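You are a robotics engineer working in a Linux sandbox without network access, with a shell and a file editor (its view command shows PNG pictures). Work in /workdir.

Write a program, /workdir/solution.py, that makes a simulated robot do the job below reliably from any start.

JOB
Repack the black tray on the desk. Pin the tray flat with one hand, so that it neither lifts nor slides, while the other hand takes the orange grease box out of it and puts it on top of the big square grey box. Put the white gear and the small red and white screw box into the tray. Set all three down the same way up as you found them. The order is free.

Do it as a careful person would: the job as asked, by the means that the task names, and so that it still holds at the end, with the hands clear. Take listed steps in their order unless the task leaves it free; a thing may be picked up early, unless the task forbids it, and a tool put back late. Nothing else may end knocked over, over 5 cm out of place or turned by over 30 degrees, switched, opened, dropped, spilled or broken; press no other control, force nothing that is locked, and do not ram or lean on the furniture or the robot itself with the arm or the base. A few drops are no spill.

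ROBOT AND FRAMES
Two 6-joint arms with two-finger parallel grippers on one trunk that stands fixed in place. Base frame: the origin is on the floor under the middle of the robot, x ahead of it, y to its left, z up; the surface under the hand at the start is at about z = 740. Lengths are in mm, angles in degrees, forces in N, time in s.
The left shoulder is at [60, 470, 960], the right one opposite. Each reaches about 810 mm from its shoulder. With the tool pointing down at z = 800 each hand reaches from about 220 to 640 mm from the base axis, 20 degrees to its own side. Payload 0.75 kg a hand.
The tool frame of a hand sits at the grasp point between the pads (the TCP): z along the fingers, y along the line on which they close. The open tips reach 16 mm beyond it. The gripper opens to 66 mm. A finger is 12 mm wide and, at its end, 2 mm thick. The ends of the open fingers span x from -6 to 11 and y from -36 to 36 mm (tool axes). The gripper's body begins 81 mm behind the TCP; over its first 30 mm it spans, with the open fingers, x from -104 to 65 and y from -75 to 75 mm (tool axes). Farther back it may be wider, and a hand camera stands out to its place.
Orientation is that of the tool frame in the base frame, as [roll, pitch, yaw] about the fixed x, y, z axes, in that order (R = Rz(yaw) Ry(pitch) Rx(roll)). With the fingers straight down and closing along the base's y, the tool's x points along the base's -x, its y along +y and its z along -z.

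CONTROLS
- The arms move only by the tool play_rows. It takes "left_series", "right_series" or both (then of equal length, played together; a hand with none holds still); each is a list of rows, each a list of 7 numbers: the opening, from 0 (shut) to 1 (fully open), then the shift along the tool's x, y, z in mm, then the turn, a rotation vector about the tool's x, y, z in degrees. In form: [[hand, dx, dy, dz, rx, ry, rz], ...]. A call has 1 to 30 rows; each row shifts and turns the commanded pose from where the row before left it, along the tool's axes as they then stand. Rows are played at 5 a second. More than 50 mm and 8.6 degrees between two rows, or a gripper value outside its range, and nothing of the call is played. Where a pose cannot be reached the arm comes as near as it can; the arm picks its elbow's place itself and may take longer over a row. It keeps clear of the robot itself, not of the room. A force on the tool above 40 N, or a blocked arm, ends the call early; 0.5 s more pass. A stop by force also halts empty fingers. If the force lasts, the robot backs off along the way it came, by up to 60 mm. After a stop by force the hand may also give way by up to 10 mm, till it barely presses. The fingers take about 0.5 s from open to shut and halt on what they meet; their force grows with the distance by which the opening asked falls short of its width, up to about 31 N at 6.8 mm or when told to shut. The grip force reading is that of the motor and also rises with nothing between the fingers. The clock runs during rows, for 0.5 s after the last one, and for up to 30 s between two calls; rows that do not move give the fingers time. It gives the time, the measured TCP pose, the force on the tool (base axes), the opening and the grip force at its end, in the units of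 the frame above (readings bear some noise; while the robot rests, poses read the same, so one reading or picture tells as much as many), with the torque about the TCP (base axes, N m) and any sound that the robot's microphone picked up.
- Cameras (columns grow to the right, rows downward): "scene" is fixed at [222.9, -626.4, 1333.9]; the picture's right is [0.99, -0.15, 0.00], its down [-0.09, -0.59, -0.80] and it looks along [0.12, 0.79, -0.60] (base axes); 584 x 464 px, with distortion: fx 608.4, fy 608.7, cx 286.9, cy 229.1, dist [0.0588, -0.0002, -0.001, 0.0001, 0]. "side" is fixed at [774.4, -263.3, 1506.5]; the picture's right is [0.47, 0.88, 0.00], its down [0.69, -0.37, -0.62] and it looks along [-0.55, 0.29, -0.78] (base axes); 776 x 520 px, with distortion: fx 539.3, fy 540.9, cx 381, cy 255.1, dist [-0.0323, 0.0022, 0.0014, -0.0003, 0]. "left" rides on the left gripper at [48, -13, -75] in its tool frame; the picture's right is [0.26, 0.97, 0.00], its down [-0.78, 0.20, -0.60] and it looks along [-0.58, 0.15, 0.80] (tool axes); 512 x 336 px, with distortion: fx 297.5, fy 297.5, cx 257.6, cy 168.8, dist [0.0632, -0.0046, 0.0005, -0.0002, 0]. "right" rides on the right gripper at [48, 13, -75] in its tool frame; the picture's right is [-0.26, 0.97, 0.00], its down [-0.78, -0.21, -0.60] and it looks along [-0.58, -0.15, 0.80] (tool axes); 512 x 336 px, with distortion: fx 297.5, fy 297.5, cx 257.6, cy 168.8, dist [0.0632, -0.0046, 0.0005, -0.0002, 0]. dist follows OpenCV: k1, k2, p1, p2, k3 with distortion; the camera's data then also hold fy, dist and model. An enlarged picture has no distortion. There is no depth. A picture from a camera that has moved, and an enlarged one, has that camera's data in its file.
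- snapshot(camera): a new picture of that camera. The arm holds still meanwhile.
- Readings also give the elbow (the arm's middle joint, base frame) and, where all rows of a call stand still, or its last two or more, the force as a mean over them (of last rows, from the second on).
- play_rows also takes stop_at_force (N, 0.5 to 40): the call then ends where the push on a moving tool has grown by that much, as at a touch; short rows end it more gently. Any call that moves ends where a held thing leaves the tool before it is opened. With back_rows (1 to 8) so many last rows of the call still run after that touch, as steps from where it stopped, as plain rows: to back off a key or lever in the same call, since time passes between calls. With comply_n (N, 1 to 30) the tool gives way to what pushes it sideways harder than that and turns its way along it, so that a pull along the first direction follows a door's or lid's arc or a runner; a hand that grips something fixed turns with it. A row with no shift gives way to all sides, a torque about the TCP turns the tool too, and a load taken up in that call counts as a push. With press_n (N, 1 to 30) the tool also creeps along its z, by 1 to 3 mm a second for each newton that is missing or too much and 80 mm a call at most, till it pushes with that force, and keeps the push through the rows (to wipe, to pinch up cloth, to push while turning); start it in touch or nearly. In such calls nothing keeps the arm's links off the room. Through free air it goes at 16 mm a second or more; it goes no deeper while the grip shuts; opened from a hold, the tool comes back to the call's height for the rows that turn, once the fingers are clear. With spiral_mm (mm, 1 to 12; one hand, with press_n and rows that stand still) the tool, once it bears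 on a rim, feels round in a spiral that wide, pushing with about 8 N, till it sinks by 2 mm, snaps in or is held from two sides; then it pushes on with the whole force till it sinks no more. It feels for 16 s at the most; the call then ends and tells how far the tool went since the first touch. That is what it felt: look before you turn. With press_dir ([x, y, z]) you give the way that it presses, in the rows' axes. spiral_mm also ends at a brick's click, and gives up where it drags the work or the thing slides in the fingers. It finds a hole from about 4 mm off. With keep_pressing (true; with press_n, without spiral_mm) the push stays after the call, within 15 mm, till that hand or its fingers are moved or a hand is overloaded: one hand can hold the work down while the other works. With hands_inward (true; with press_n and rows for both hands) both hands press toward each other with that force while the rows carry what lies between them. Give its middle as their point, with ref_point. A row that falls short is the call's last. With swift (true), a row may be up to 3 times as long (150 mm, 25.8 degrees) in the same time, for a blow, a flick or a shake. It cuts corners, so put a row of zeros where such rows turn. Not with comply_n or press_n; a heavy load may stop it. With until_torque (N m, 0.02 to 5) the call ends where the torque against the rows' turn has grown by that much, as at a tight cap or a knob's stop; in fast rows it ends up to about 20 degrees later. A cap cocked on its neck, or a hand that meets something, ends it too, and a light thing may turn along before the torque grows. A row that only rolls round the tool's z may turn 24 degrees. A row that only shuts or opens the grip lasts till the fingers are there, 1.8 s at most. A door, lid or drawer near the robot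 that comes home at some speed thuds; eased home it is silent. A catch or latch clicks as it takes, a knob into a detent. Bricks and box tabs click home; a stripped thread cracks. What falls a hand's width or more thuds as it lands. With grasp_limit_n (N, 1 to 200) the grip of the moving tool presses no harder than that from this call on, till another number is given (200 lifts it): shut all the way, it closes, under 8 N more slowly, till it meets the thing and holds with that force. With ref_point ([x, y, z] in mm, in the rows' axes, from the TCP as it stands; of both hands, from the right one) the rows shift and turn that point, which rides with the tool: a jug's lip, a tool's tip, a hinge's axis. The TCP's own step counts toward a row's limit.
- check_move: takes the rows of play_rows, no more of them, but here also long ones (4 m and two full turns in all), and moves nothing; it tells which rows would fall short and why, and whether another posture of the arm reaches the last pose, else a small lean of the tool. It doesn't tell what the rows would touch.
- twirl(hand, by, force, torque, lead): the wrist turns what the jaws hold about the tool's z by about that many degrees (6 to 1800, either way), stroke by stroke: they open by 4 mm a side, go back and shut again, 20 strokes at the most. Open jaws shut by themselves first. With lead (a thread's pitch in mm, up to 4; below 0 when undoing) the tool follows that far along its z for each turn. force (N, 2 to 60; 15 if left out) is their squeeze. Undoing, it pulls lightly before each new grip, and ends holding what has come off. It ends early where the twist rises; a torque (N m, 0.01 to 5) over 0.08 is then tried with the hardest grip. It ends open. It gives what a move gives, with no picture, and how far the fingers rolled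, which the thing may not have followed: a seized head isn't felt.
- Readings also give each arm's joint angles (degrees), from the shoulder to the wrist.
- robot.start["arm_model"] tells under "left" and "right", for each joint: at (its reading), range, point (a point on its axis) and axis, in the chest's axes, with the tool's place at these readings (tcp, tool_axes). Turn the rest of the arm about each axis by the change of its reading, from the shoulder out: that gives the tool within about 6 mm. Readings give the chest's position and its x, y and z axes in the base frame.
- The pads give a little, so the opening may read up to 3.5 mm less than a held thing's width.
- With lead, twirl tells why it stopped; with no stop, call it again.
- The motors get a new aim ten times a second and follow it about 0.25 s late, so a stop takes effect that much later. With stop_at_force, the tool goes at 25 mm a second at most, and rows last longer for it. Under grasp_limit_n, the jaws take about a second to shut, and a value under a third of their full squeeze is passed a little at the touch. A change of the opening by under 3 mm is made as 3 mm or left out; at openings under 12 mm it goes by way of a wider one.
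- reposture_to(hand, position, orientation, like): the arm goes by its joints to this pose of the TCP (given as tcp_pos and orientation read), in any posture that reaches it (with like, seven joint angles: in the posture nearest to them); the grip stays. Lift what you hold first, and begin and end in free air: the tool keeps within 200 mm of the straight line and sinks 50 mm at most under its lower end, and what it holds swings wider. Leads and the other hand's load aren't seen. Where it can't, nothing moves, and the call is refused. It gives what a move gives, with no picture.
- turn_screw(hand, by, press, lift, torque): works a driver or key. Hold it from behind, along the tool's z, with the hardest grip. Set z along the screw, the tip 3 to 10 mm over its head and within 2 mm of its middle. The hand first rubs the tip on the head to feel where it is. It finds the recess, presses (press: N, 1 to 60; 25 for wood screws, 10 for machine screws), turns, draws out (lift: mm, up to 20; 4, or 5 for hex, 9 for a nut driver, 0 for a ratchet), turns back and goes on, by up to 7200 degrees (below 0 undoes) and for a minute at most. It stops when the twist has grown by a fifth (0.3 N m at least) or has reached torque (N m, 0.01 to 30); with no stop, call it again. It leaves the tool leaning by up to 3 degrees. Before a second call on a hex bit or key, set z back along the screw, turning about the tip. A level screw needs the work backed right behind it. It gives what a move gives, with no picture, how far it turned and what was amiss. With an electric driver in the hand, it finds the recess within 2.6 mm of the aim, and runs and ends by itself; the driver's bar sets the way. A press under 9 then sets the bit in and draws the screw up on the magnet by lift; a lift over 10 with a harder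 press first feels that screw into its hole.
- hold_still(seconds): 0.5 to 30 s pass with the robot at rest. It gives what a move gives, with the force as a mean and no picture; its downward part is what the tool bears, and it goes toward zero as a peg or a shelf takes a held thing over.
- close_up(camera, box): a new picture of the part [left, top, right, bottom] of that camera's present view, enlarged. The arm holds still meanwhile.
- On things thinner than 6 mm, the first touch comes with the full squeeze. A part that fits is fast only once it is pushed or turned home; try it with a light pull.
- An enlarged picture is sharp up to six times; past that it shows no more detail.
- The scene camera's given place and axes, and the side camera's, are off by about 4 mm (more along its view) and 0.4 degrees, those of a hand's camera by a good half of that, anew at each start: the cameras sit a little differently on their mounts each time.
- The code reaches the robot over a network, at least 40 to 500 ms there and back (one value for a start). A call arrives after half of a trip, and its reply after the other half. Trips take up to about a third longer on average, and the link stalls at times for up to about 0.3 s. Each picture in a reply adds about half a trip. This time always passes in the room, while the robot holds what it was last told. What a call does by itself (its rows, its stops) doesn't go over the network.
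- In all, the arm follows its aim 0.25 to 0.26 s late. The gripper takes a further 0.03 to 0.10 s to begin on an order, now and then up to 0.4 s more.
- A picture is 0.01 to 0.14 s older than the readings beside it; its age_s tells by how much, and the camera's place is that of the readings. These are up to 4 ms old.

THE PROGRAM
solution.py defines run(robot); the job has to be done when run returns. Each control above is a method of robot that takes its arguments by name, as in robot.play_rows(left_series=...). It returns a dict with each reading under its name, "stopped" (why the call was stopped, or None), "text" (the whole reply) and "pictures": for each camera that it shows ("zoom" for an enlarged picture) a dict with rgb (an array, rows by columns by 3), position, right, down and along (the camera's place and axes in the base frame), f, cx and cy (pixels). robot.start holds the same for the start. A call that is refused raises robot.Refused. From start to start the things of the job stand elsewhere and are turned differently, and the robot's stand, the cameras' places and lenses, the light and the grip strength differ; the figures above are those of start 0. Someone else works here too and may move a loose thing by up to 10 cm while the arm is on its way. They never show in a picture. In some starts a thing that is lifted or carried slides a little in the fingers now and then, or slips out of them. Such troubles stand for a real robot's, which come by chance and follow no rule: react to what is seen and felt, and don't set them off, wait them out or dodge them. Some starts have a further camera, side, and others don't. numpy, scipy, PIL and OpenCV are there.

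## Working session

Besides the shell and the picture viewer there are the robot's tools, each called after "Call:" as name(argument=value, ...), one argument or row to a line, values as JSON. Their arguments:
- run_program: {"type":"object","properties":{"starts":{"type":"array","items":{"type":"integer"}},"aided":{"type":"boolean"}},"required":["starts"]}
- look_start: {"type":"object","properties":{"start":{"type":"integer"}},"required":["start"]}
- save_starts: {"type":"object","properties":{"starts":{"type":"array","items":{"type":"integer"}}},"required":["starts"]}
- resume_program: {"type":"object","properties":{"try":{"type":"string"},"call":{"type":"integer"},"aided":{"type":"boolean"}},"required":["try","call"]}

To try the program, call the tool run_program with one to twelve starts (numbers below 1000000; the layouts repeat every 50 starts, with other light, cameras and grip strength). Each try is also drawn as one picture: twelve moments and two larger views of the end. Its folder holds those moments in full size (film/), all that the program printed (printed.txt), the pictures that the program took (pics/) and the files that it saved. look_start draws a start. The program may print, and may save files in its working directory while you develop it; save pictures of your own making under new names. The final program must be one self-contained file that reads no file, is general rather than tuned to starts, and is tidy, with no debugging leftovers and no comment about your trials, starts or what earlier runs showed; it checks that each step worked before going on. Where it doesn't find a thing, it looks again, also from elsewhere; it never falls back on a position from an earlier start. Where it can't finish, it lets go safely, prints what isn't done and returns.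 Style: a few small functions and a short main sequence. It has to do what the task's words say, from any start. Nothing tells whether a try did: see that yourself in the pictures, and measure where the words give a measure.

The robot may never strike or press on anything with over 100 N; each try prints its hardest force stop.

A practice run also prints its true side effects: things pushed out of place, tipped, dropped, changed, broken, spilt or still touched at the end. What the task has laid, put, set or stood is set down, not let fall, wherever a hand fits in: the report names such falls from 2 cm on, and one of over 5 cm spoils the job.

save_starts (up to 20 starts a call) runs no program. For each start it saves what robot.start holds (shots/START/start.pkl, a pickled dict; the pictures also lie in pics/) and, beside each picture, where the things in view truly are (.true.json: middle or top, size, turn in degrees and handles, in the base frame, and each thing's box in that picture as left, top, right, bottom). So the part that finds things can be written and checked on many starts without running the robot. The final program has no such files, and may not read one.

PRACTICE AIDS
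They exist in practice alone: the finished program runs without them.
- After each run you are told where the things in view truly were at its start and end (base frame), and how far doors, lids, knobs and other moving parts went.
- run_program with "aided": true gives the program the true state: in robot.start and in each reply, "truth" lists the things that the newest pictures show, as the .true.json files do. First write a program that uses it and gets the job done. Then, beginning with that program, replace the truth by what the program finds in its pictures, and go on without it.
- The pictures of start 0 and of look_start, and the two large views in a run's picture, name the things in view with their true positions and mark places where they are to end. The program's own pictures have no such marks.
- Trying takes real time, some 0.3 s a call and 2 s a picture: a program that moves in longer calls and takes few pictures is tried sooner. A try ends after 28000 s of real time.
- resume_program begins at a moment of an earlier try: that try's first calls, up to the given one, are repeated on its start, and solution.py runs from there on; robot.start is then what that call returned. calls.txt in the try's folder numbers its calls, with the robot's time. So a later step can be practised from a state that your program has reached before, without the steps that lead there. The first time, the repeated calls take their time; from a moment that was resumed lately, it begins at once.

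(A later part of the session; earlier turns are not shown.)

```bash
cd /workdir/dev; cat p/d_plan.py p/e_job.py
```

```text
# ---------------------------------------------------------------- planning

GRIPS = {GREASE: (40, 50, 18), SCREWS: (50, OPEN, 9), GEAR: (50, OPEN, 1.5)}   # width, opening, height of the tips
BAYS = {SCREWS: 42, GEAR: -42}      # how far left of the tray's middle each is best put
RELAY = Block((220, 64, 3), 345, -25, yaw=-60)     # a strip of the desk that both hands reach
HEADROOM = 16                       # between a carried thing and the edge that it passes over
ELBOW_ROOM = 7                      # kept between the arms on top of the usual margin
LIFT = 45
LET_GO = 10                         # how far the fingers open to release


@dataclass
class Plan:
    risk: float
    arm: Arm = None
    grasp: np.ndarray = None
    landing: np.ndarray = None
    obstacles: list = None
    pin: np.ndarray = None


def by_risk(option):
    return option.risk


def effort(start, end):
    return np.linalg.norm((end - start) * [1, 1, 1, 1.5, 3, 3], axis=-1)


def route(arm, start, goal, obstacles, width, load=()):
    """A path, bent at random until it is clear, and how much riskier it is than its ends.

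    A load goes in straight lines, so that it stays level; an empty hand goes by its joints.
    """
    ends, dice = np.array([start, goal]), np.random.default_rng(0)
    inherent = np.linspace(*arm.risk(ends, width, obstacles, load), 37)
    spread = np.outer([0, 1, 1, 0], [50, 50, 10, 20, 0, 0] if len(load) else [8, 8, 10, 15, 15, 25])
    best = np.linspace(*(ends if len(load) else arm.joints(ends)), 4)
    blend = np.array([np.interp(np.linspace(0, 3, 145), range(4), corner) for corner in np.eye(4)]).T
    as_poses = np.asarray if len(load) else arm.poses
    for turn, scale in enumerate([0] + [1, .5, 1, .25] * 4):
        corners = best + scale * spread * dice.normal(size=(30 if scale else 1, 4, 6))
        corners[0] = best
        paths = as_poses(blend[::4] @ corners)
        risks, strides = arm.risk(paths, width, obstacles, load), np.abs(np.diff(arm.joints(paths), axis=1))
        extra = (risks - inherent).max(1) + BLOCKED * (strides.max((1, 2)) > 35)
        k = np.argmin(extra + risks.mean(1) + strides.sum((1, 2)) / 500)
        best = corners[k]
        if extra[k] < .15 + turn**2 / 100:
            break
    return as_poses(blend @ best), extra[k]


def grasps(arm, thing):
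    """Poses that take a thing across its narrow side, and how awkward each is."""
    turns = np.arange(0, 360, 30) if thing.corner else np.array([0, 180]) + 90 * (thing.size[1] > thing.size[0])
    slides = [0] if thing.corner else np.linspace(-1, 1, 5) * max(thing.size[:2]) / 5
    leans = {GREASE: np.arange(-20, 21, 5), SCREWS: [-8, 0, 8], GEAR: [0]}[thing.name]
    slide, turn, lean, tilt = grid(slides, turns, leans, np.arange(-28, 43, 7)).T
    axes = rot('ZXY', turn, lean, 180 - tilt)
    tips = np.c_[slide[:, None] * rot('Z', turn)[:, :2, 0], GRIPS[thing.name][2] + 5.5 * np.abs(axes[:, 2, 0])]
    poses = thing.place_hand(np.c_[tips - TIPS * axes[..., 2], turn, lean, tilt])
    return arm.unwound(poses), np.abs(slide) / 150 + np.abs(lean) / 7 + (tilt / 70)**2


def hold_on(thing, grasp):
    """The hand's pose in a thing's axes, once the fingers have shut and squared it."""
    hold = thing.local_hand(grasp)
    square = hold * [1, 1, 1, 1, 0, 1]
    square[:3] += TIPS * (tool_axes(hold) - tool_axes(square))[:, 2]
    return square


def load_of(thing, hold):
    """The corners of a held thing in the tool's axes."""
    return (thing.corners() - hold[:3]) @ tool_axes(hold)


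def spots(thing, target, neighbours):
    """Places (x, y, yaw) for a thing in or on the target, and how poor each is."""
    places = grid(*(np.linspace(-.3, .3, 11) * side for side in target.size[:2]), np.arange(0, 360, 15))
    places = np.c_[target.place(places * [1, 1, 0])[:, :2], places[:, 2] + target.yaw]
    rims = places[:, None] + thing.corners()[::2] * (.85 if thing.corner else 1) @ rot('Z', -places[:, 2])
    gaps = np.min([-target.outside(rims) - target.wall] + [other.outside(rims) for other in neighbours], (0, 2))
    if target.wall:
        return places[gaps > 9], (np.exp((9 - gaps) / 5) + ((places[:, 1] - target.y - BAYS[thing.name]) / 35)**2)[gaps > 9]
    return places[gaps > 2], ((np.hypot(places[:, 0] - target.x, places[:, 1] - target.y) / 40)**2 + (8 - gaps) / 20)[gaps > 2]


def landing(arm, hold, thing, target, obstacles, near, stay=1 / 600):
    """The risk of the best pose in which to set down a held thing, and that pose."""
    places, poor = spots(thing, target, [other for other in obstacles if other.name in SHAPES and other.name != target.name])
    if not len(places):
        return BLOCKED, near
    tcp = rot('Z', places[:, 2]) @ hold[:3] + np.c_[places[:, :2], np.full(len(places), target.seat)]
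    poses = arm.unwound(np.c_[tcp, hold[3:] + places[:, 2:] * [1, 0, 0]])
    risk = arm.risk(poses, GRIPS[thing.name][0] + LET_GO, obstacles) + poor + effort(near, poses) * stay
    return risk.min(), poses[risk.argmin()]


def options(arm, thing, target, obstacles):
    """Ways for an arm to take a thing and set it on the target, as far as the two ends go."""
    poses, risk = grasps(arm, thing)
    risk += arm.risk(poses, GRIPS[thing.name][1], obstacles)
    risk[risk < BLOCKED] += arm.risk(poses[risk < BLOCKED] + LIFT * UP, GRIPS[thing.name][1], obstacles) / 2
    order = np.argsort(risk)[:np.sum(risk < min(risk.min() + 4, BLOCKED))]
    _, kinds = np.unique(poses[order, 5 if thing.corner else 3:].round(), axis=0, return_index=True)
    for k in order[np.sort(kinds)[:8]]:
        more, pose = landing(arm, hold_on(thing, poses[k]), thing, target, obstacles, poses[k])
        yield Plan(risk[k] + more, arm, poses[k], pose, obstacles)


def carriage(option, thing, target):
    """The route from above a plan's grasp to above its landing."""
    return route(option.arm, option.grasp + LIFT * UP, option.landing + clearance(target) * UP, option.obstacles,
                 GRIPS[thing.name][0], load_of(thing, hold_on(thing, option.grasp)))


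def choose(candidates, thing, target):
    """The least risky plan, once the way between its ends is counted too."""
    best = Plan(BLOCKED)
    for option in sorted(candidates, key=by_risk)[:8]:
        if option.risk + .5 < best.risk:
            option.risk += carriage(option, thing, target)[1]
            best = min(best, option, key=by_risk)
    return best


def plan(arms, thing, target, obstacles):
    return choose([option for arm in arms for option in options(arm, thing, target, obstacles)], thing, target)


def clearance(target):
    return max(target.top, DESK + 32) + HEADROOM - target.seat


def pins(arm, tray):
    """Poses with the shut fingers slanting into the tray and resting on its rim, and how unsure each is."""
    wall, along, inset, skew, slant, spin = grid(range(4), np.linspace(-1, 1, 9), [12, 19, 26], range(-60, 61, 20), [50, 60],
                                                 range(-120, 121, 30)).T
    depth, length = np.array(tray.size)[np.array([wall, wall + 1], int) % 2] / 2
    tips = rot('Z', 90 * wall) @ np.c_[inset - depth, along * (length - 14), tray.size[2] + 6 - inset / 3][..., None]
    axes = rot('ZYZ', 90 * wall + skew, 180 - slant, spin)
    return arm.unwound(pose_of(tray.place(tips[..., 0] - TIPS * axes[..., 2]), tray.axes @ axes)), 6 * np.exp(tray.margin(tips[..., 0]) / 8)


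def plan_pinned(taker, pinner, thing, target, tray, obstacles):
    """A pose for one arm on the tray's rim, and a plan for the other that keeps clear of it."""
    poses, risks = pins(pinner, tray)
    around = replace(thing, size=np.add(thing.size, [10, 10, 0]))
    risks += pinner.risk(poses - 10 * UP, 0, [other for other in obstacles if other.name != TRAY] + [around])
    order = np.argsort(risks)[:min(np.sum(risks < BLOCKED / 2), 400)]
    poses, risks = poses[order], risks[order] + pinner.risk(poses[order] + LIFT * UP, 0, obstacles) / 2
    arms = [pinner.balls(pose, 0).grown(ELBOW_ROOM) for pose in poses]
    free = list(options(taker, thing, target, obstacles))
    stages = np.array([[option.grasp, *carriage(option, thing, target)[0][::36], option.landing] for option in free]).reshape(-1, 7, 6)
    promise = risks + [(taker.risk(stages, GRIPS[thing.name][1], [arm]).clip(0, [BLOCKED, 6, 1, 1, 1, 1, 3]).sum(1)
                        + [option.risk for option in free]).min(initial=BLOCKED * 9) for arm in arms]
    return choose([replace(option, risk=option.risk + risks[k], pin=poses[k]) for k in np.argsort(promise)[:10]
                   for option in options(taker, thing, target, obstacles + [arms[k]])], thing, target)


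def vantage(arm, thing, distance, obstacles):
    """A pose from which the hand's camera sees a thing between and beyond the fingers."""
    heading, tilt, far = grid(np.arange(-180, 180, 20), [-10, 5, 20], np.array([.8, 1, 1.25, 1.6]) * distance).T
    poses = np.c_[np.zeros((len(far), 3)), heading, 0 * tilt, tilt]
    seen = [48, 13 * arm.side, -75] + far[:, None] * [-.47, -.12 * arm.side, .87]
    poses[:, :3] = [thing.x, thing.y, thing.top] - (tool_axes(poses) @ seen[..., None])[..., 0]
    poses = arm.unwound(poses)
    risk = arm.risk(poses, OPEN, obstacles) * 3 + effort(arm.pose(), poses) / 600 + np.abs(far / distance - 1) + tilt / 60
    return poses[risk.argmin()]


# ---------------------------------------------------------------- the job

PARKED = {'left': np.array([240., 300, 1020, -50, 0, 0]), 'right': np.array([240., -290, 1020, 50, 0, 0])}
OVERVIEWS = [('left', [260, 90, 940, 0, 0, 5]), ('left', [250, 200, 950, -20, 0, -15]), ('right', [250, -80, 950, 20, 0, -15]),
             ('left', [230, 10, 950, -20, 0, -20]), ('right', [280, -160, 980, 0, 0, 0]), ('right', [270, 20, 940, 40, 0, 5])]
TARGETS = {GREASE: GREY, SCREWS: TRAY, GEAR: TRAY}


class Cell:
    """The robot with its two arms, and what it knows of the desk."""

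    def __init__(self, robot):
        self.robot, self.world = robot, World()
        self.room = furniture(SHAPES[TRAY])[:2]
        self.left, self.right = self.arms = [Arm(robot, self.world, name) for name in PARKED]
        self.fixed = [name for name in ('scene', 'side') if name in robot.start['pictures']]
        self.left.partner, self.right.partner = self.right, self.left
        self.relayed = set()

    def obstacles(self, but=None, arm=None):
        """The furniture, the things but one, and whichever arm is not this one."""
        others = [arm.partner.shape().grown(ELBOW_ROOM)] if arm else []
        return self.room + self.world.things(but) + others

    def travel(self, arm, goal):
        name, load = (arm.held.name, load_of(arm.held, arm.hold)) if arm.held else (None, ())
        path, risk = route(arm, arm.pose(), goal, self.obstacles(name, arm), arm.width, load)
        if risk > BLOCKED / 2:
            raise Setback(f'no clear way for the {arm.name} hand')
        arm.follow(path, 16 if arm.held else 25)

    def park(self, arm):
        if effort(arm.pose(), PARKED[arm.name]) > 60:
            self.travel(arm, PARKED[arm.name])

    def view(self, camera):
        picture = self.robot.snapshot(camera=camera)['pictures'][camera]
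        for arm in self.arms:
            if arm.held:
                self.world.put(arm.held.held_at(arm.pose(), arm.hold), 10, 10)
        return View(self.world, camera, picture, self.arms)


def draw_back(cell):
    """Bring both hands from wherever they start to their places above the desk's near edge."""
    for arm in cell.arms:
        pose = arm.pose()
        arm.move([np.r_[min(pose[0], 260), pose[1], max(pose[2], 1000), pose[3:]], PARKED[arm.name]])


def views(cell):
    """Pictures of the whole desk: from the fixed cameras, then from the hands in several places."""
    yield from map(cell.view, cell.fixed)
    for name, pose in OVERVIEWS:
        arm = getattr(cell, name)
        cell.park(arm.partner)
        cell.travel(arm, np.array(pose, float))
        yield cell.view(name)
        yield cell.view('scene')


def survey(cell, names, pictures):
    """Search pictures for things until all are found. Gives those that are still missing."""
    missing = list(names)
    for view in pictures if missing else ():
        if view.camera in HANDS:
            align(view, but=missing)
        missing = [name for name in missing if not spot(cell, view, name)]
        if not missing:
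            break
    return missing


def spot(cell, view, name):
    """Look for a thing where it was last seen, then all over the desk."""
    world = cell.world
    if name in world.known and recognise(view, world.thing(name), 20 * (name == TRAY)):
        return True
    if not recognise(view, replace(SHAPES[name], x=420, y=60), 330):
        return False
    if name == TRAY and len(cell.room) == 2:
        cell.room = furniture(world.thing(TRAY))
    return True


def find(cell, *names):
    missing = survey(cell, names, views(cell))
    if missing:
        raise Setback('cannot find the ' + ' or the '.join(missing))


def inspect(cell, arm, name):
    """Look at a thing from near by with this hand's camera; search for it if it is gone."""
    for _ in range(2):
        thing = cell.world.thing(name)
        cell.park(arm.partner)
        arm.grip(OPEN)
        cell.travel(arm, vantage(arm, thing, 200 + thing.size[0] / 2, cell.obstacles(arm=arm)))
        view = cell.view(arm.name)
        if recognise(view, thing, 130):
            return align(view, but=[name])
        find(cell, name)
    raise Setback(f'the {arm.name} hand cannot see the {name}')


def sight(cell, arm, name):
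    """Check with the hand's camera that a thing is about where it was."""
    view, thing = cell.view(arm.name), cell.world.thing(name)
    if not recognise(view, thing, 0) and not recognise(view, thing, 30):
        raise Setback(f'the {name} is not under the {arm.name} hand')
    return cell.world.thing(name)


def take(cell, arm, thing, grasp):
    """Take the thing, correcting the grasp by what the hand's camera sees on the way down."""
    width, opening, height = GRIPS[thing.name]
    hold, clear = thing.local_hand(grasp), thing.size[2] - height + 5
    arm.grip(opening)
    cell.travel(arm, grasp + (LIFT + 10) * UP)
    for above in (clear + 12, clear):
        thing = sight(cell, arm, thing.name)
        grasp = arm.unwound(thing.place_hand(hold))
        arm.move(grasp + above * UP, 8)
    for _ in range(3):
        if abs((arm.pose() - grasp)[:3] @ tool_axes(grasp * [1, 1, 1, 1, 0, 0])[:, 1]) > (opening - width) / 4:
            arm.move([grasp + (clear + 14) * UP, grasp + clear * UP], 8)
    arm.sink(grasp)
    if arm.pose()[2] > grasp[2] + 6:
        raise Setback(f'the fingers do not get down beside the {thing.name}')
    arm.grip(0)
    if abs(arm.width - width + 2) > 7:
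        raise Setback(f'the fingers missed the {thing.name}')
    arm.held, arm.hold = thing, hold_on(thing, grasp + (arm.pose() - grasp) * UP)
    arm.move(grasp + LIFT * UP, 10)


def set_down(cell, arm, pose, above):
    """Lower the held thing from so far above a pose until it stands, and let go."""
    thing = arm.held
    arm.move([pose + above * UP, pose + 16 * UP], 8)
    if arm.sink(pose, 16):
        raise Setback(f'the {thing.name} finds nothing to stand on')
    if arm.pose()[2] > pose[2] + 22:
        raise Setback(f'something is in the way of the {thing.name}')
    cell.world.put(replace(thing.held_at(pose, arm.hold), lean=0, tilt=0), 8)
    arm.move(arm.pose())
    arm.grip(GRIPS[thing.name][0] + LET_GO)
    arm.held = None
    arm.rise(LIFT + 5)


def transfer(cell, option, thing, target):
    """Carry out a plan, and see where the thing has come to stand."""
    arm, pose, name = option.arm, option.landing, thing.name
    take(cell, arm, thing, option.grasp)
    cell.travel(arm, pose + clearance(target) * UP)
    view = cell.view(arm.name)
    if recognise(view, cell.world.thing(name), 0):
        arm.hold = cell.world.thing(name).local_hand(arm.pose())
    if target.name == GREY and (recognise(view, target, 0) or recognise(view, target, 130)):
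        target = cell.world.thing(GREY)
    risk, pose = landing(arm, arm.hold, thing, target, cell.obstacles(name, arm), pose, 1 / 30)
    set_down(cell, arm, pose, clearance(target))
    recognise(cell.view(arm.name), cell.world.thing(name), 40)


def pin(cell, arm, pose):
    """Press the tray onto the desk with the shut fingers."""
    arm.grip(0)
    cell.travel(arm, pose + LIFT * UP)
    arm.move(pose + 25 * UP, 8)
    arm.move(pose + 10 * UP, 6)
    arm.press_down()
    if abs(arm.pose()[2] - pose[2]) > 14:
        raise Setback('the fingers missed the tray')


def unpack(cell):
    """Pin the tray with the right hand while the left moves the grease box onto the grey box."""
    left, right, world = cell.left, cell.right, cell.world
    inspect(cell, left, GREY)
    inspect(cell, right, GREASE)
    grease, grey, tray = map(world.thing, (GREASE, GREY, TRAY))
    option = plan_pinned(left, right, grease, grey, tray, cell.obstacles(GREASE))
    if not option.arm:
        raise Setback('no room for both hands at the tray')
    pin(cell, right, option.pin)
    transfer(cell, option, grease, grey)
    right.rise(LIFT)


def pack(cell, name):
    """Put a thing into the tray; the right hand first brings it nearer if that is much easier."""
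    option = plan(cell.arms, cell.world.thing(name), cell.world.thing(TRAY), cell.obstacles(name))
    arm, target = (cell.right, RELAY) if option.risk > 2.8 and name not in cell.relayed else (option.arm or cell.left, None)
    inspect(cell, arm, name)
    thing, target = cell.world.thing(name), target or cell.world.thing(TRAY)
    option = plan([arm], thing, target, cell.obstacles(name))
    if not option.arm:
        raise Setback(f'no way to move the {name}')
    transfer(cell, option, thing, target)
    if target is RELAY:
        cell.relayed.add(name)


def deliver(cell, name):
    find(cell, *(other for other in SHAPES if other in (name, TARGETS[name], TRAY) and other not in cell.world.known))
    if name == GREASE:
        unpack(cell)
    else:
        pack(cell, name)


def put_back(cell, arm):
    pose = arm.unwound(arm.held.place_hand(arm.hold))
    arm.rise(20)
    cell.travel(arm, pose + LIFT * UP)
    set_down(cell, arm, pose, LIFT)


def let_go(cell):
    """After a setback: set down what a hand still holds, and take both hands away."""
    for arm in cell.arms:
        if arm.holds() and not attempt(put_back, cell, arm) and arm.holds():
            arm.sink(arm.pose() * (1 - UP) + DESK * UP)
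        if arm.held:
            below = arm.held.held_at(arm.pose(), arm.hold)
            cell.world.put(replace(SHAPES[below.name], x=below.x, y=below.y, yaw=below.yaw), 40)
            arm.held = None
        if arm.width > 10:
            arm.grip(max(arm.opening, min(arm.width + LET_GO, OPEN)))
        arm.rise(np.clip(860 - arm.pose()[2], 0, 70))
        attempt(Cell.park, cell, arm)


def in_place(world, name):
    thing, target = world.thing(name), world.thing(TARGETS[name])
    return ({name, target.name} <= world.known and thing.axes[2, 2] > .99
            and abs(thing.foot - target.seat) < 6 and target.outside(thing.origin) < -20)


def undone(cell):
    return [name for name in TARGETS if not in_place(cell.world, name)]


def get_ready(cell):
    missing = survey(cell, SHAPES, map(cell.view, cell.fixed))
    draw_back(cell)
    find(cell, *missing)


def take_stock(cell):
    """Take the hands away, and see where everything stands."""
    for arm in cell.arms:
        cell.park(arm)
    find(cell, *SHAPES)


def attempt(step, cell, *arguments):
    """Carry out a step, and tell whether it worked."""
    try:
        step(cell, *arguments)
    except (Setback, cell.robot.Refused) as setback:
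        print(setback)
        return False
    return True


def run(robot):
    cell, setbacks = Cell(robot), dict.fromkeys(TARGETS, 0)
    attempt(get_ready, cell)
    for _ in range(18):
        if not undone(cell):
            break
        name = min(undone(cell), key=lambda name: setbacks[name] // 5)
        worked = attempt(deliver, cell, name)
        if not worked:
            setbacks[name] += 1
            attempt(let_go, cell)
        if not (worked and undone(cell)):
            attempt(take_stock, cell)
    for arm in cell.arms:
        attempt(Cell.park, cell, arm)
    for name in undone(cell):
        print(f'not done: the {name} has not been put with the {TARGETS[name]}')
```

```bash
cd /workdir/dev; cat p/b_vis.py; cat hooks.py; cat summ.py; cat build.sh
```

```text
# ---------------------------------------------------------------- seeing

# The upper faces as patches (half width, from, to, colour), and the mix of colours that shows each best.
FACES = {GREY: [(58, -58, 58, (212, 200, 180)), (58, 26, 58, (142, 146, 150)), (47, 32, 49, (190, 190, 190)),
                (49, -15, 15, (100, 95, 88)), (44, -46, -28, (180, 170, 153))],
         GREASE: [(20, -50, 50, (232, 155, 80)), (20, 22, 50, (243, 130, 52)), (17, -6, 6, (125, 90, 55)),
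                  (15, -38, -25, (205, 140, 78))],
         SCREWS: [(35, -25, 25, (245, 240, 230)), (35, 11, 25, (210, 100, 95)), (20, -8, 8, (125, 122, 118)),
                  (25, -19, -12, (210, 205, 197))],
         GEAR: [(26, -26, 26, (225, 218, 205))]}
MIXES = {GREY: (0, .5, .5), GREASE: (1, 0, -.5), SCREWS: (0, 1, 0), GEAR: (0, .5, .5), TRAY: (1, 0, -.5)}
PACKED = np.array([-62, 10, 0])     # the tray's middle, seen from a grease box that is packed along an end wall
SYMMETRY = {GREY: 90, GREASE: 180, SCREWS: 180, GEAR: 30, TRAY: 180}
HANDS = 'left', 'right'

# What is unknown, and by how much: a camera's turn and shift on its mount; for a hand also the errors of
# its joint readings and the shift of its shoulder; and a thing's turn and place.
FIXED_CAMERA = [.4, .4, .4, 3.5, 3.5, 6]
HAND_CAMERA = [.25, .25, .25, 2.5, 2.5, 3.5] + [.6, .5, .6, 4, 1.8, 3] + [4, 4, 4]
DOUBTS = {'scene': FIXED_CAMERA, 'side': FIXED_CAMERA, **dict.fromkeys(HANDS, HAND_CAMERA), **dict.fromkeys(SHAPES, [1] * 6)}
SLOTS = {name: np.arange(end - len(DOUBTS[name]), end) for name, end in zip(DOUBTS, np.cumsum([*map(len, DOUBTS.values())]))}


class World:
    """One Gaussian over all that is unknown."""

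    def __init__(self):
        root = np.diag(np.concatenate([*DOUBTS.values()]))
        for hand in HANDS:      # the readings of waist and forearm err in ways that nearly cancel at the fingertips
            root[SLOTS[hand][6], SLOTS[hand][9]] = -1.1
        self.mean, self.cov, self.known = np.zeros(len(root)), root @ root.T, set()

    def error(self, camera, state=None):
        return (self.mean if state is None else state)[SLOTS[camera]]

    def thing(self, name, state=None):
        lean, tilt, yaw, x, y, foot = (self.mean if state is None else state)[SLOTS[name]]
        return replace(SHAPES[name], x=x, y=y, foot=foot, yaw=yaw, lean=lean, tilt=tilt)

    def things(self, but=None):
        return [self.thing(name) for name in SHAPES if name in self.known and name != but]

    def put(self, thing, doubt, wobble=.05):
        """Forget what was known of a thing, and believe it to be here."""
        slot = SLOTS[thing.name]
        self.mean[slot] = thing.lean, thing.tilt, thing.yaw, thing.x, thing.y, thing.foot
        self.cov[slot], self.cov[:, slot] = 0, 0
        self.cov[slot, slot] = np.array([wobble, wobble, doubt, doubt, doubt, 1 + wobble])**2
        self.known.add(thing.name)

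    def drift(self, hand, amount):
        """The errors of an arm's readings change a little as it moves, and more under a load."""
        slot = SLOTS[hand][6:]
        self.cov[slot, slot] += (amount * np.array([.3, .3, .3, 1, 1, 1, 3, 3, 3]))**2


class View:
    """A picture, with the parts of the robot that may stand in its way."""

    def __init__(self, world, camera, picture, arms):
        self.world, self.camera, self.picture = world, camera, picture
        self.arm = next((copy(arm) for arm in arms if arm.name == camera), None)
        gain = np.clip(225 / np.percentile(picture['rgb'][..., 0], 98), 1, 1.4)
        self.image = cv2.GaussianBlur((picture['rgb'] * gain).astype(np.float32), (0, 0), .7)
        self.mount = picture['position'], np.array([picture[key] for key in ('right', 'down', 'along')]).T
        if self.arm:
            tcp, axes, _ = self.arm.forward(self.arm.q)
            self.mount = (self.mount[0] - tcp) @ axes, axes.T @ self.mount[1]
        hiding = [arm.shape() for arm in arms]
        self.hiding = Balls(self.local(np.vstack([b.centres for b in hiding])), np.hstack([b.radii for b in hiding]) + 1.5)

    def frame(self, state=None):
        """The camera's true place and axes."""
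        error, (eye, axes) = self.world.error(self.camera, state), self.mount
        if self.arm:
            tcp, tool, _ = self.arm.truly(self.arm.q, state)
            eye, axes = tcp + tool @ eye, tool @ axes
        return eye + axes @ error[3:6], axes @ Rotation.from_rotvec(error[:3], degrees=True).as_matrix()

    def local(self, points, state=None):
        eye, axes = self.frame(state)
        return (points - eye) @ axes

    def pixels(self, points, state=None):
        p, lens = self.local(points, state), self.picture
        u = p[..., :2] / np.maximum(p[..., 2:], 1)
        r = np.minimum((u * u).sum(-1, keepdims=True), 3)
        return u * (1 + lens['dist'][0] * r + lens['dist'][1] * r * r) * [lens['f'], lens['fy']] + [lens['cx'], lens['cy']]

    def colours(self, pixels):
        flat = pixels.reshape(len(pixels), -1, 2).astype(np.float32)
        return cv2.remap(self.image, flat, None, cv2.INTER_LINEAR, borderMode=cv2.BORDER_REPLICATE).reshape(*pixels.shape[:-1], 3)

    def shows(self, points, blocks=(), state=None):
        """Which points are in the picture and hidden neither by the robot nor by the blocks."""
        u, rays = self.pixels(points, state), self.local(points, state)
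        seen = ((u > 3) & (u < np.array(self.image.shape[1::-1]) - 4)).all(-1)
        far = np.linalg.norm(rays, axis=-1, keepdims=True)
        centres, radii = self.hiding.centres, self.hiding.radii
        ahead = rays / far @ centres.T
        seen &= ~(((centres**2).sum(1) - ahead**2 < radii**2) & (ahead > radii) & (ahead < far)).any(-1)
        back = (self.frame(state)[0] - points) / far
        for block in blocks:
            seen &= block.distance(points + np.multiply.outer(np.arange(3, 90, 3), back)).min(0) > -.2
        return seen


def smear(image, kernel):
    return cv2.filter2D(image.astype(np.float32), -1, kernel.astype(np.float32), borderType=cv2.BORDER_CONSTANT)


def slopes(image):
    """The gradient of a picture, as complex numbers."""
    down, right = np.gradient(cv2.GaussianBlur(image, (0, 0), .8), axis=(0, 1))
    return down + 1j * right


def overlap(field, pattern):
    return smear(field.real, pattern.real) + smear(field.imag, pattern.imag)


def paint(name, points):
    """How a thing and its surroundings look from above, at points in its own axes."""
    rgb = np.zeros(points.shape)
    for half, low, high, colour in FACES[name]:
        rgb[(np.abs(points[..., 0]) <= half) & (points[..., 1] >= low) & (points[..., 1] <= high)] = colour
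    rgb[SHAPES[name].margin(points) > -2.5 * (name == GEAR)] = 80, 70, 60
    return rgb


def match_face(view, thing, ground, patch, yaws):
    """For each yaw, a map of how well the print on a thing's upper face fits."""
    def outlines(rgb):
        return slopes(np.sqrt(np.abs(rgb @ MIXES[thing.name])))
    rgb, seen = view.colours(view.pixels(ground)), view.shows(ground)
    directions = seen * outlines(rgb) / np.hypot(np.abs(outlines(rgb)), .25)
    core = np.linalg.norm(patch, axis=-1) < min(thing.size[:2]) / 2.2
    mean = np.abs(smear(rgb * seen[..., None], core) / (smear(seen, core)[..., None] + 1e-3))
    cast = np.log((mean + 25) / (paint(thing.name, patch)[core].mean(0) + 25))
    likeness = np.exp(-cast.var(-1) / .25**2 - (cast.mean(-1) / .8)**2)
    for yaw in yaws:
        pattern = outlines(paint(thing.name, patch @ rot('Z', yaw)))
        yield likeness * overlap(directions, pattern / np.abs(pattern).sum())


def match_walls(view, tray, ground, patch, yaws):
    """For each yaw, a map of how well the upper and lower edges of the tray's walls fit round a dark floor."""
    others = view.world.things(but=TRAY)
    lines, bright = 0, 1
    for layer in ground, ground - [0, 0, tray.top - tray.seat]:
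        rgb, seen = view.colours(view.pixels(layer)), view.shows(layer, others)
        slope = slopes(np.log(rgb + 10))
        lines += seen * (slope**2).mean(-1) / ((np.abs(slope)**2).mean(-1) + .04**2)
        bright = np.minimum(bright, seen * np.maximum(rgb @ MIXES[TRAY] / 25 - 2, 0))
    for yaw in yaws:
        margin = tray.margin(patch @ rot('Z', yaw))
        band, floor = np.exp(-(margin / 3 + 1)**2), margin < -6
        score = overlap(lines, band * (slopes(margin) / 3)**2 / band.sum() / 2) - smear(bright, floor / floor.sum())
        for box in others:      # of two near fits, take the one that has the grease box packed along a wall
            if box.name == GREASE and abs(wrap(box.yaw - yaw, 180)) < 5:
                score += .2 * np.exp(-((ground - box.place(PACKED))[..., :2]**2).sum(-1) / 6**2)
        yield score


def search(view, thing, reach):
    """Match a thing against the picture as if seen from above; yields the best places."""
    def square(half):
        return grid(*[np.arange(-half, half + 1) * 3] * 2, 0).reshape(2 * half + 1, -1, 3)
    rim = int(np.hypot(*thing.size[:2]) / 6) + 3
    ground = square(int(reach / 3) + rim) + [thing.x, thing.y, thing.top]
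    yaws = {GEAR: [0], TRAY: np.arange(0, 180, 3)}.get(thing.name, np.arange(0, 360, 7.5))
    scores = np.array(list((match_walls if thing.wall else match_face)(view, thing, ground, square(rim), yaws)))
    scores, ground = scores[:, rim:-rim, rim:-rim], ground[rim:-rim, rim:-rim]
    for _ in range(1 if thing.wall else 3):
        k, i, j = np.unravel_index(scores.argmax(), scores.shape)
        search.score = scores[k, i, j]; search.all = getattr(search, 'all', []) + [(scores[k, i, j], ground[i, j, 0], ground[i, j, 1], yaws[k])]
        if scores[k, i, j] > (.5 if thing.wall else .35):
            yield replace(thing, x=ground[i, j, 0], y=ground[i, j, 1], yaw=yaws[k])
        scores[:, np.linalg.norm(ground - ground[i, j], axis=-1) < 20] = 0


def edges(thing, eye):
    """Short pieces of a thing's upper and lower outline that can be seen from a point, clockwise in its own axes."""
    if thing.name == GEAR:
        angles = -(np.arange(0, 390, 30)[:, None] + [-10, -3.5, 3.5, 10]).ravel()[:49]
        teeth = np.resize([20.5, 26, 26, 20.5], (49, 1)) * rot('Z', angles)[..., 0] + [0, 0, thing.size[2]]
        return np.stack([teeth[:-1], teeth[1:]], 1)
    halves = [(thing.size[k % 2] / 2, thing.size[1 - k % 2] / 2 - thing.corner) for k in range(4)]
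    lines = [np.linspace([a, b, 0], [a, -b, 0], int(b / 5) + 1) @ rot('Z', -90 * k) for k, (a, b) in enumerate(halves)]
    pieces = np.vstack([np.stack([line[:-1], line[1:]], 1) for line in lines])
    facing = np.cross(pieces[:, 1] - pieces[:, 0], thing.local(eye) - pieces[:, 0])[:, 2] > 0
    if not thing.wall:
        return np.vstack([pieces + [0, 0, thing.size[2]], pieces[facing]])
    inner = pieces * (1 - 2 * thing.wall / np.array(thing.size))
    return np.vstack([(pieces + inner) / 2 + [0, 0, thing.size[2]], pieces[facing] + [0, 0, 1], inner[~facing] + [0, 0, thing.wall]])


def fit(view, world, guess):
    """Pull a thing's outline onto the picture's edges. Gives the share that fits and the new mean and covariance."""
    name = guess.name
    free = np.r_[SLOTS[view.camera], SLOTS[name]]
    prior, state = np.linalg.inv(world.cov), world.mean.copy()
    state[SLOTS[name][3:5]] = guess.x, guess.y
    state[SLOTS[name][2]] += wrap(guess.yaw - state[SLOTS[name][2]], SYMMETRY[name])
    pieces = edges(world.thing(name, state), view.frame()[0])

    def middles(state):
        return view.pixels(world.thing(name, state).place(pieces.mean(1)), state)
    for span in np.array([9, 6, 4, 2.5, 2]) * (.6 if guess.corner else 1):
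        thing = world.thing(name, state)
        points = thing.place(pieces)
        seen = view.shows(points.mean(1), world.things(but=name), state)
        start, end = np.moveaxis(view.pixels(points, state), 1, 0)
        normals = (end - start)[:, ::-1] * [1, -1] / (np.linalg.norm(end - start, axis=1, keepdims=True) + 1e-9)
        scale = view.picture['f'] / np.linalg.norm(view.local(points.mean((0, 1)), state))
        offsets = np.linspace(-1.5, 1.5, 41) * max(span * scale, 2)
        across = normals[:, None, None]
        strips = np.linspace(start, end, 9, axis=1)[:, 1:-1, None] + offsets[:, None] * across
        step = np.sqrt(view.colours(strips + .8 * across)) - np.sqrt(view.colours(strips - .8 * across))
        strength = np.linalg.norm(step.mean(1), axis=-1) * (3 if name == TRAY else 1)
        peaks = (strength >= np.roll(strength, 1, 1)) & (strength >= np.roll(strength, -1, 1))
        best = (peaks * np.sqrt(strength) * np.exp(-(1.2 * offsets / offsets[-1])**2)).argmax(1)
        trust = seen * np.clip(strength[np.arange(len(best)), best] / 1.2, 0, 1)**2
        goals, noise = (start + end) / 2 + offsets[best, None] * normals, max(span * scale / 3, .7)
        now, J = middles(state), np.zeros((len(pieces), len(state)))
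        for k in free:
            J[:, k] = ((middles(state + .02 * (np.arange(len(state)) == k)) - now) * normals).sum(1) / .02
        for _ in range(4):
            miss = ((goals - middles(state)) * normals).sum(1)
            weights = trust / (noise**2 + miss**2) / (10 if name == TRAY else 3)
            cov = np.linalg.inv(J.T * weights @ J + prior)
            state = state + cov @ (J.T * weights @ miss - prior @ (state - world.mean))
    hits = trust * (np.abs(miss) < max(scale * (1 + guess.wall / 4), 1))
    fit.dbg = (start, end, seen, hits)
    return hits.sum() / max(seen.sum(), len(pieces) * (.6 if name == TRAY else .3)), state, cov


def mismatch(view, world, name, state):
    """How much the colours on a thing's upper face differ from its print, whichever way round it is."""
    thing, shape = world.thing(name, state), SHAPES[name]
    points = grid(*(np.arange(-side / 2, side / 2, 1.5) for side in shape.size[:2]), 0).reshape(-1, int(np.ceil(shape.size[1] / 1.5)), 3)
    face = thing.place(points + [0, 0, shape.size[2]])
    seen = view.shows(face, world.things(but=name) + [thing], state) & (shape.margin(points) < -2 - shape.corner / 5)
    if seen.mean() < .15:
        return .3

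    def tones(rgb):
        blurred = cv2.GaussianBlur(np.dstack([rgb, seen]) * seen[..., None].astype(float), (0, 0), 2)[seen]
        return np.log(25 + blurred[:, :3] / blurred[:, 3:])
    actual = tones(view.colours(view.pixels(face, state)))
    differences = [actual - tones(paint(name, points @ rot('Z', yaw))) for yaw in range(0, 360, max(SYMMETRY[name], 90))]
    return min(np.hypot(d.std(), d.mean() / 5) for d in differences)


def suppositions(view, guess):
    """Beliefs to start a fit from: the thing stands where it did, it was moved, the hand's error has changed, it lies askew."""
    known, by_hand = guess.name in view.world.known, view.camera in HANDS
    for rank, possible in enumerate([known, True, known and by_hand, by_hand and guess.name not in (TRAY, GREY)]):
        if possible:
            belief = deepcopy(view.world)
            if rank % 2:
                belief.put(guess, 40, 12 if rank == 3 else .05)
            if rank == 2:
                belief.drift(view.camera, 1)
            yield rank - (not known), belief


def recognise(view, thing, reach):
    """Look for a thing within reach of where it is thought to be, and take in what the picture tells."""
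    world, name, best = view.world, thing.name, (.6, None)
    for guess in search(view, thing, reach) if reach else [thing]:
        for rank, belief in suppositions(view, guess):
            turns = (0, 10, 20) if name == GEAR else (0,)
            share, mean, cov = max((fit(view, belief, replace(guess, yaw=guess.yaw + turn)) for turn in turns), key=lambda f: f[0])
            surprise = (mean - belief.mean) @ np.linalg.solve(belief.cov, mean - belief.mean)
            wrong = 0 if name == TRAY else mismatch(view, belief, name, mean)
            recognise.dbg.append((getattr(search, 'score', 0) if reach else 0, rank, share, surprise, wrong))
            if share - wrong - .05 * rank > best[0] and surprise < 30:
                best = share - wrong - .05 * rank, (mean, cov, belief.known); recognise.fit = fit.dbg
            if best[0] > .76:
                break
        if best[0] > .7:
            break
    if best[1]:
        world.mean, world.cov, world.known = best[1]
    return bool(best[1])


def align(view, but=()):
    """Learn a camera's errors from the known boxes and the tray, as far as it shows them."""
    for thing in view.world.things():
        if thing.name not in (GEAR, *but) and view.shows(thing.place(thing.corners())).mean() > .6:
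            recognise(view, view.world.thing(thing.name), 45)


# ---- dev hooks
import pickle, traceback
np.set_printoptions(suppress=True, linewidth=200, precision=1)
TN = {TRAY: 'tool tray', GREASE: 'grease box', GREY: 'hotend box', SCREWS: 'screw box', GEAR: 'printed gear'}
DEV = {'truth': {}, 'n': 0, 'views': [], 't': 0, 'calls': 0}
def F(v, d=0): return '[' + ' '.join(f'{a:.{d}f}' for a in np.ravel(v)) + ']'
LOGF = open('log.txt', 'w')
_print = print
def L(*a): _print(f"{DEV['calls']:3d} {DEV['t']:5.0f}", *a, file=LOGF, flush=True)
class Spy:
    def __init__(s, robot): s._r = robot; s._see(robot.start)
    def _see(s, r):
        DEV['t'] = r.get('time_s', DEV['t']); DEV['reply'] = {**DEV.get('reply', {}), **r}; DEV['last'] = r
        for t in r.get('truth') or []:
            if 'centre' in t: DEV['truth'][t['name']] = t
    def __getattr__(s, k):
        f = getattr(s._r, k)
        if k in ('play_rows', 'snapshot', 'hold_still', 'check_move', 'close_up'):
            def g(**a):
                r = f(**a); DEV['calls'] += 1; s._see(r)
                if r.get('stopped'): L('STOPPED', r['stopped'], {k: v for k, v in r.items() if 'force' in k})
                odd = [l for l in r.get('text', '').splitlines() if any(w in l.lower() for w in ('short', 'sound', 'thud', 'near', 'itself', 'longer'))]
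                if odd: L('TEXT', ' | '.join(odd)[:300])
                if 'press_n' in a: L('press', {k: v for k, v in r.items() if 'right' in k and ('press' in k or 'mean' in k)})
                return r
            return g
        return f
_recognise = recognise
def recognise(view, thing, reach):
    recognise.dbg = []; fit.dbg = None; before = deepcopy(view.world)
    ok = _recognise(view, thing, reach); w = view.world; t = DEV['truth'].get(TN[thing.name]); e = ''
    if ok:
        n = w.thing(thing.name)
        e = 'at ' + F([n.x, n.y, n.foot, n.yaw]) + (F([n.lean, n.tilt]) if abs(n.lean) + abs(n.tilt) > .5 else '') + (' j ' + F(w.mean[SLOTS[view.camera]][6:], 1) if view.arm else '')
        if t: e += ' err ' + F([n.x - t['centre'][0], n.y - t['centre'][1], n.foot - t['foot_top_z'][0], wrap(n.yaw - t['yaw'], SYMMETRY[thing.name])], 1)
    if t and t['foot_top_z'][1] - t['foot_top_z'][0] > thing.size[2] + 1.5 + 8 * (thing.name == GEAR): e += f" TILTED {t['foot_top_z']}"
    DEV['n'] += 1
    L(f"see#{DEV['n']}", view.camera, thing.name, reach, 'OK' if ok else 'NO', ' '.join('(%.2f %d %.2f %.0f %.2f)' % d for d in recognise.dbg), e)
    im = view.picture['rgb'][:, :, ::-1].copy()
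    if fit.dbg:
        for a, b, s_, h_ in zip(*(recognise.fit if ok else fit.dbg)):
            if s_: cv2.line(im, tuple((a * 16).astype(int)), tuple((b * 16).astype(int)), (0, 255, 0) if h_ > .4 else (0, 0, 255), 1, cv2.LINE_AA, 4)
    cv2.putText(im, f"{DEV['n']} {view.camera} {thing.name} {ok}", (5, 20), 0, .6, (255, 255, 0), 2)
    cv2.imwrite(f"see{DEV['n']:02d}.jpg", im)
    DEV['views'].append(dict(camera=view.camera, picture={k: v for k, v in view.picture.items()}, world=(before.mean, before.cov, before.known),
                             thing=dict(thing.__dict__), reach=reach, ok=ok, truth=dict(DEV['truth']), q={a.name: a.q for a in DEV['cell'].arms}, width={a.name: a.width for a in DEV['cell'].arms}))
    return ok
_move = Arm.follow
def move(s, poses, step, pressing=False):
    goal = poses[-1]
    _move(s, poses, step, pressing); r = DEV['reply']
    L('  move', s.name[0], F(goal), 'off', F(s.pose() - goal, 1), 'F', F(r[s.name + '_ft_force']), 'w %.1f' % s.width, 'P' * pressing, 'e%.0f' % s.q[2])
Arm.follow = move
def traced(cls, name, show):
    f = getattr(cls, name) if cls else globals()[name]
    def g(*a, **k):
        r = f(*a, **k); L(name, show(r, *a)); return r
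    setattr(cls, name, g) if cls else globals().__setitem__(name, g)
traced(Arm, 'grip', lambda r, s, o: f"{s.name[0]} {o} -> {s.width} force {DEV['reply'][s.name + '_grip_force']}")
traced(Arm, 'press_down', lambda r, s: f"{F(s.pose(), 1)} F {F(DEV['reply'][s.name + '_ft_force'])}")
traced(None, 'plan_pinned', lambda r, *a: f"{r.risk:.1f} pin {F(r.pin)} grasp {F(r.grasp)} land {F(r.landing)}" if r.arm else 'NONE')
traced(None, 'transfer', lambda r, c, o, t, *a: f"{t.name} risk {o.risk:.1f} done")
def tray_truth(tag):
    r = DEV['last']; DEV['cell'].robot.snapshot(camera='right'); t = DEV['truth'][TN[TRAY]]
    L('TRAY', tag, t['centre'], t['yaw'], t['foot_top_z'], r.get('right_still pressing with'), F(DEV['cell'].right.pose(), 1), F(DEV['reply']['right_ft_force']), 'pic', DEV['calls']); DEV['views'].append(dict(tag=tag, picture=dict(DEV['last']['pictures']['right']), world=deepcopy((DEV['cell'].world.mean, DEV['cell'].world.cov, DEV['cell'].world.known)), truth=dict(DEV['truth']), q={a.name: a.q for a in DEV['cell'].arms}, width={a.name: a.width for a in DEV['cell'].arms}))
def after(name, tag, cls=None):
    f = getattr(cls, name) if cls else globals()[name]
    def g(*a, **k):
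        r = f(*a, **k)
        if 'truth' in DEV['reply'] and DEV['cell'].right.width < 5 and DEV['cell'].right.pose()[2] < 880: tray_truth(tag)
        return r
    setattr(cls, name, g) if cls else globals().__setitem__(name, g)
after('unpack', 'unpinned'); after('pin', 'pinned'); after('take', 'taken'); after('set_down', 'set')
_pd = Arm.press_down
def pd(s):
    if 'truth' in DEV['reply']: tray_truth('hover')
    _pd(s)
Arm.press_down = pd
def print(*a): L('PRINT', *a); _print(*a)
_Cell = Cell.__init__
def init(s, robot): _Cell(s, robot); DEV['cell'] = s
Cell.__init__ = init
_run = run
def run(robot):
    try: _run(Spy(robot))
    except Exception:
        L(traceback.format_exc()); _print(traceback.format_exc()[-200:])
    pickle.dump(DEV['views'], open('views.pkl', 'wb'))
import sys,glob,re,numpy as np
for d in sorted(glob.glob(f'/workdir/runs/{sys.argv[1]}*'),key=lambda s:int(s.split('start')[-1])):
    L=open(d+'/log.txt').read().splitlines(); out=[]; tray=[]; nos=[]
    for l in L:
        w=l.split(None,2); body=w[2] if len(w)>2 else l
        if body.startswith(('PRINT','STOPPED','TEXT')) and 'PRINT stopped' not in body or 'Error' in l: out.append(f'   {w[0]} '+re.sub(r'\(the readings.*|; the commanded.*','',body)[:130])
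        if body.startswith('TRAY'):
            m=re.match(r'TRAY (\w+) \[(.*?)\] (\S+) \[(.*?)\] (\S+)',body); tray.append((m[1],np.array(eval(m[2]))[:2],float(m[3]),m[4]))
        if body.startswith('see#') and ' NO ' in body and ' 0 NO' not in body:
            m=re.match(r'see#(\d+) (\w+) (\w+)',body); nos.append(f'{m[1]}:{m[2][:2]}-{m[3][:4]}')
        if body.startswith('plan_pinned'): pin=np.array(re.search(r'pin \[(.*?)\]',body)[1].split(),float) if 'pin [' in body else None
        if body.startswith('press_down'): tray.append(('dz',np.array(re.search(r'\[(.*?)\]',body)[1].split(),float)[2]-pin[2]))
    t0=next((t for t in tray if t[0]!='dz'),None)
    print(d.split('/')[-1],L[-1].split()[:2],' '.join(f'dz{t[1]:.0f}' if t[0]=='dz' else f'{t[0][0]}{np.linalg.norm(t[1]-t0[1]):.0f}/{t[2]-t0[2]:.0f}' for t in tray),'| NO',' '.join(nos)); 
    for o in out[:12]: print(o)
cd /workdir/dev; cat p/a_geo.py p/b_vis.py p/c_arm.py p/d_plan.py p/e_job.py > main.py
if [ "$1" = clean ]; then cp main.py ../solution.py; else cat main.py hooks.py > ../solution.py; fi
python -m py_compile ../solution.py && wc -l main.py; rm -rf ../__pycache__
```

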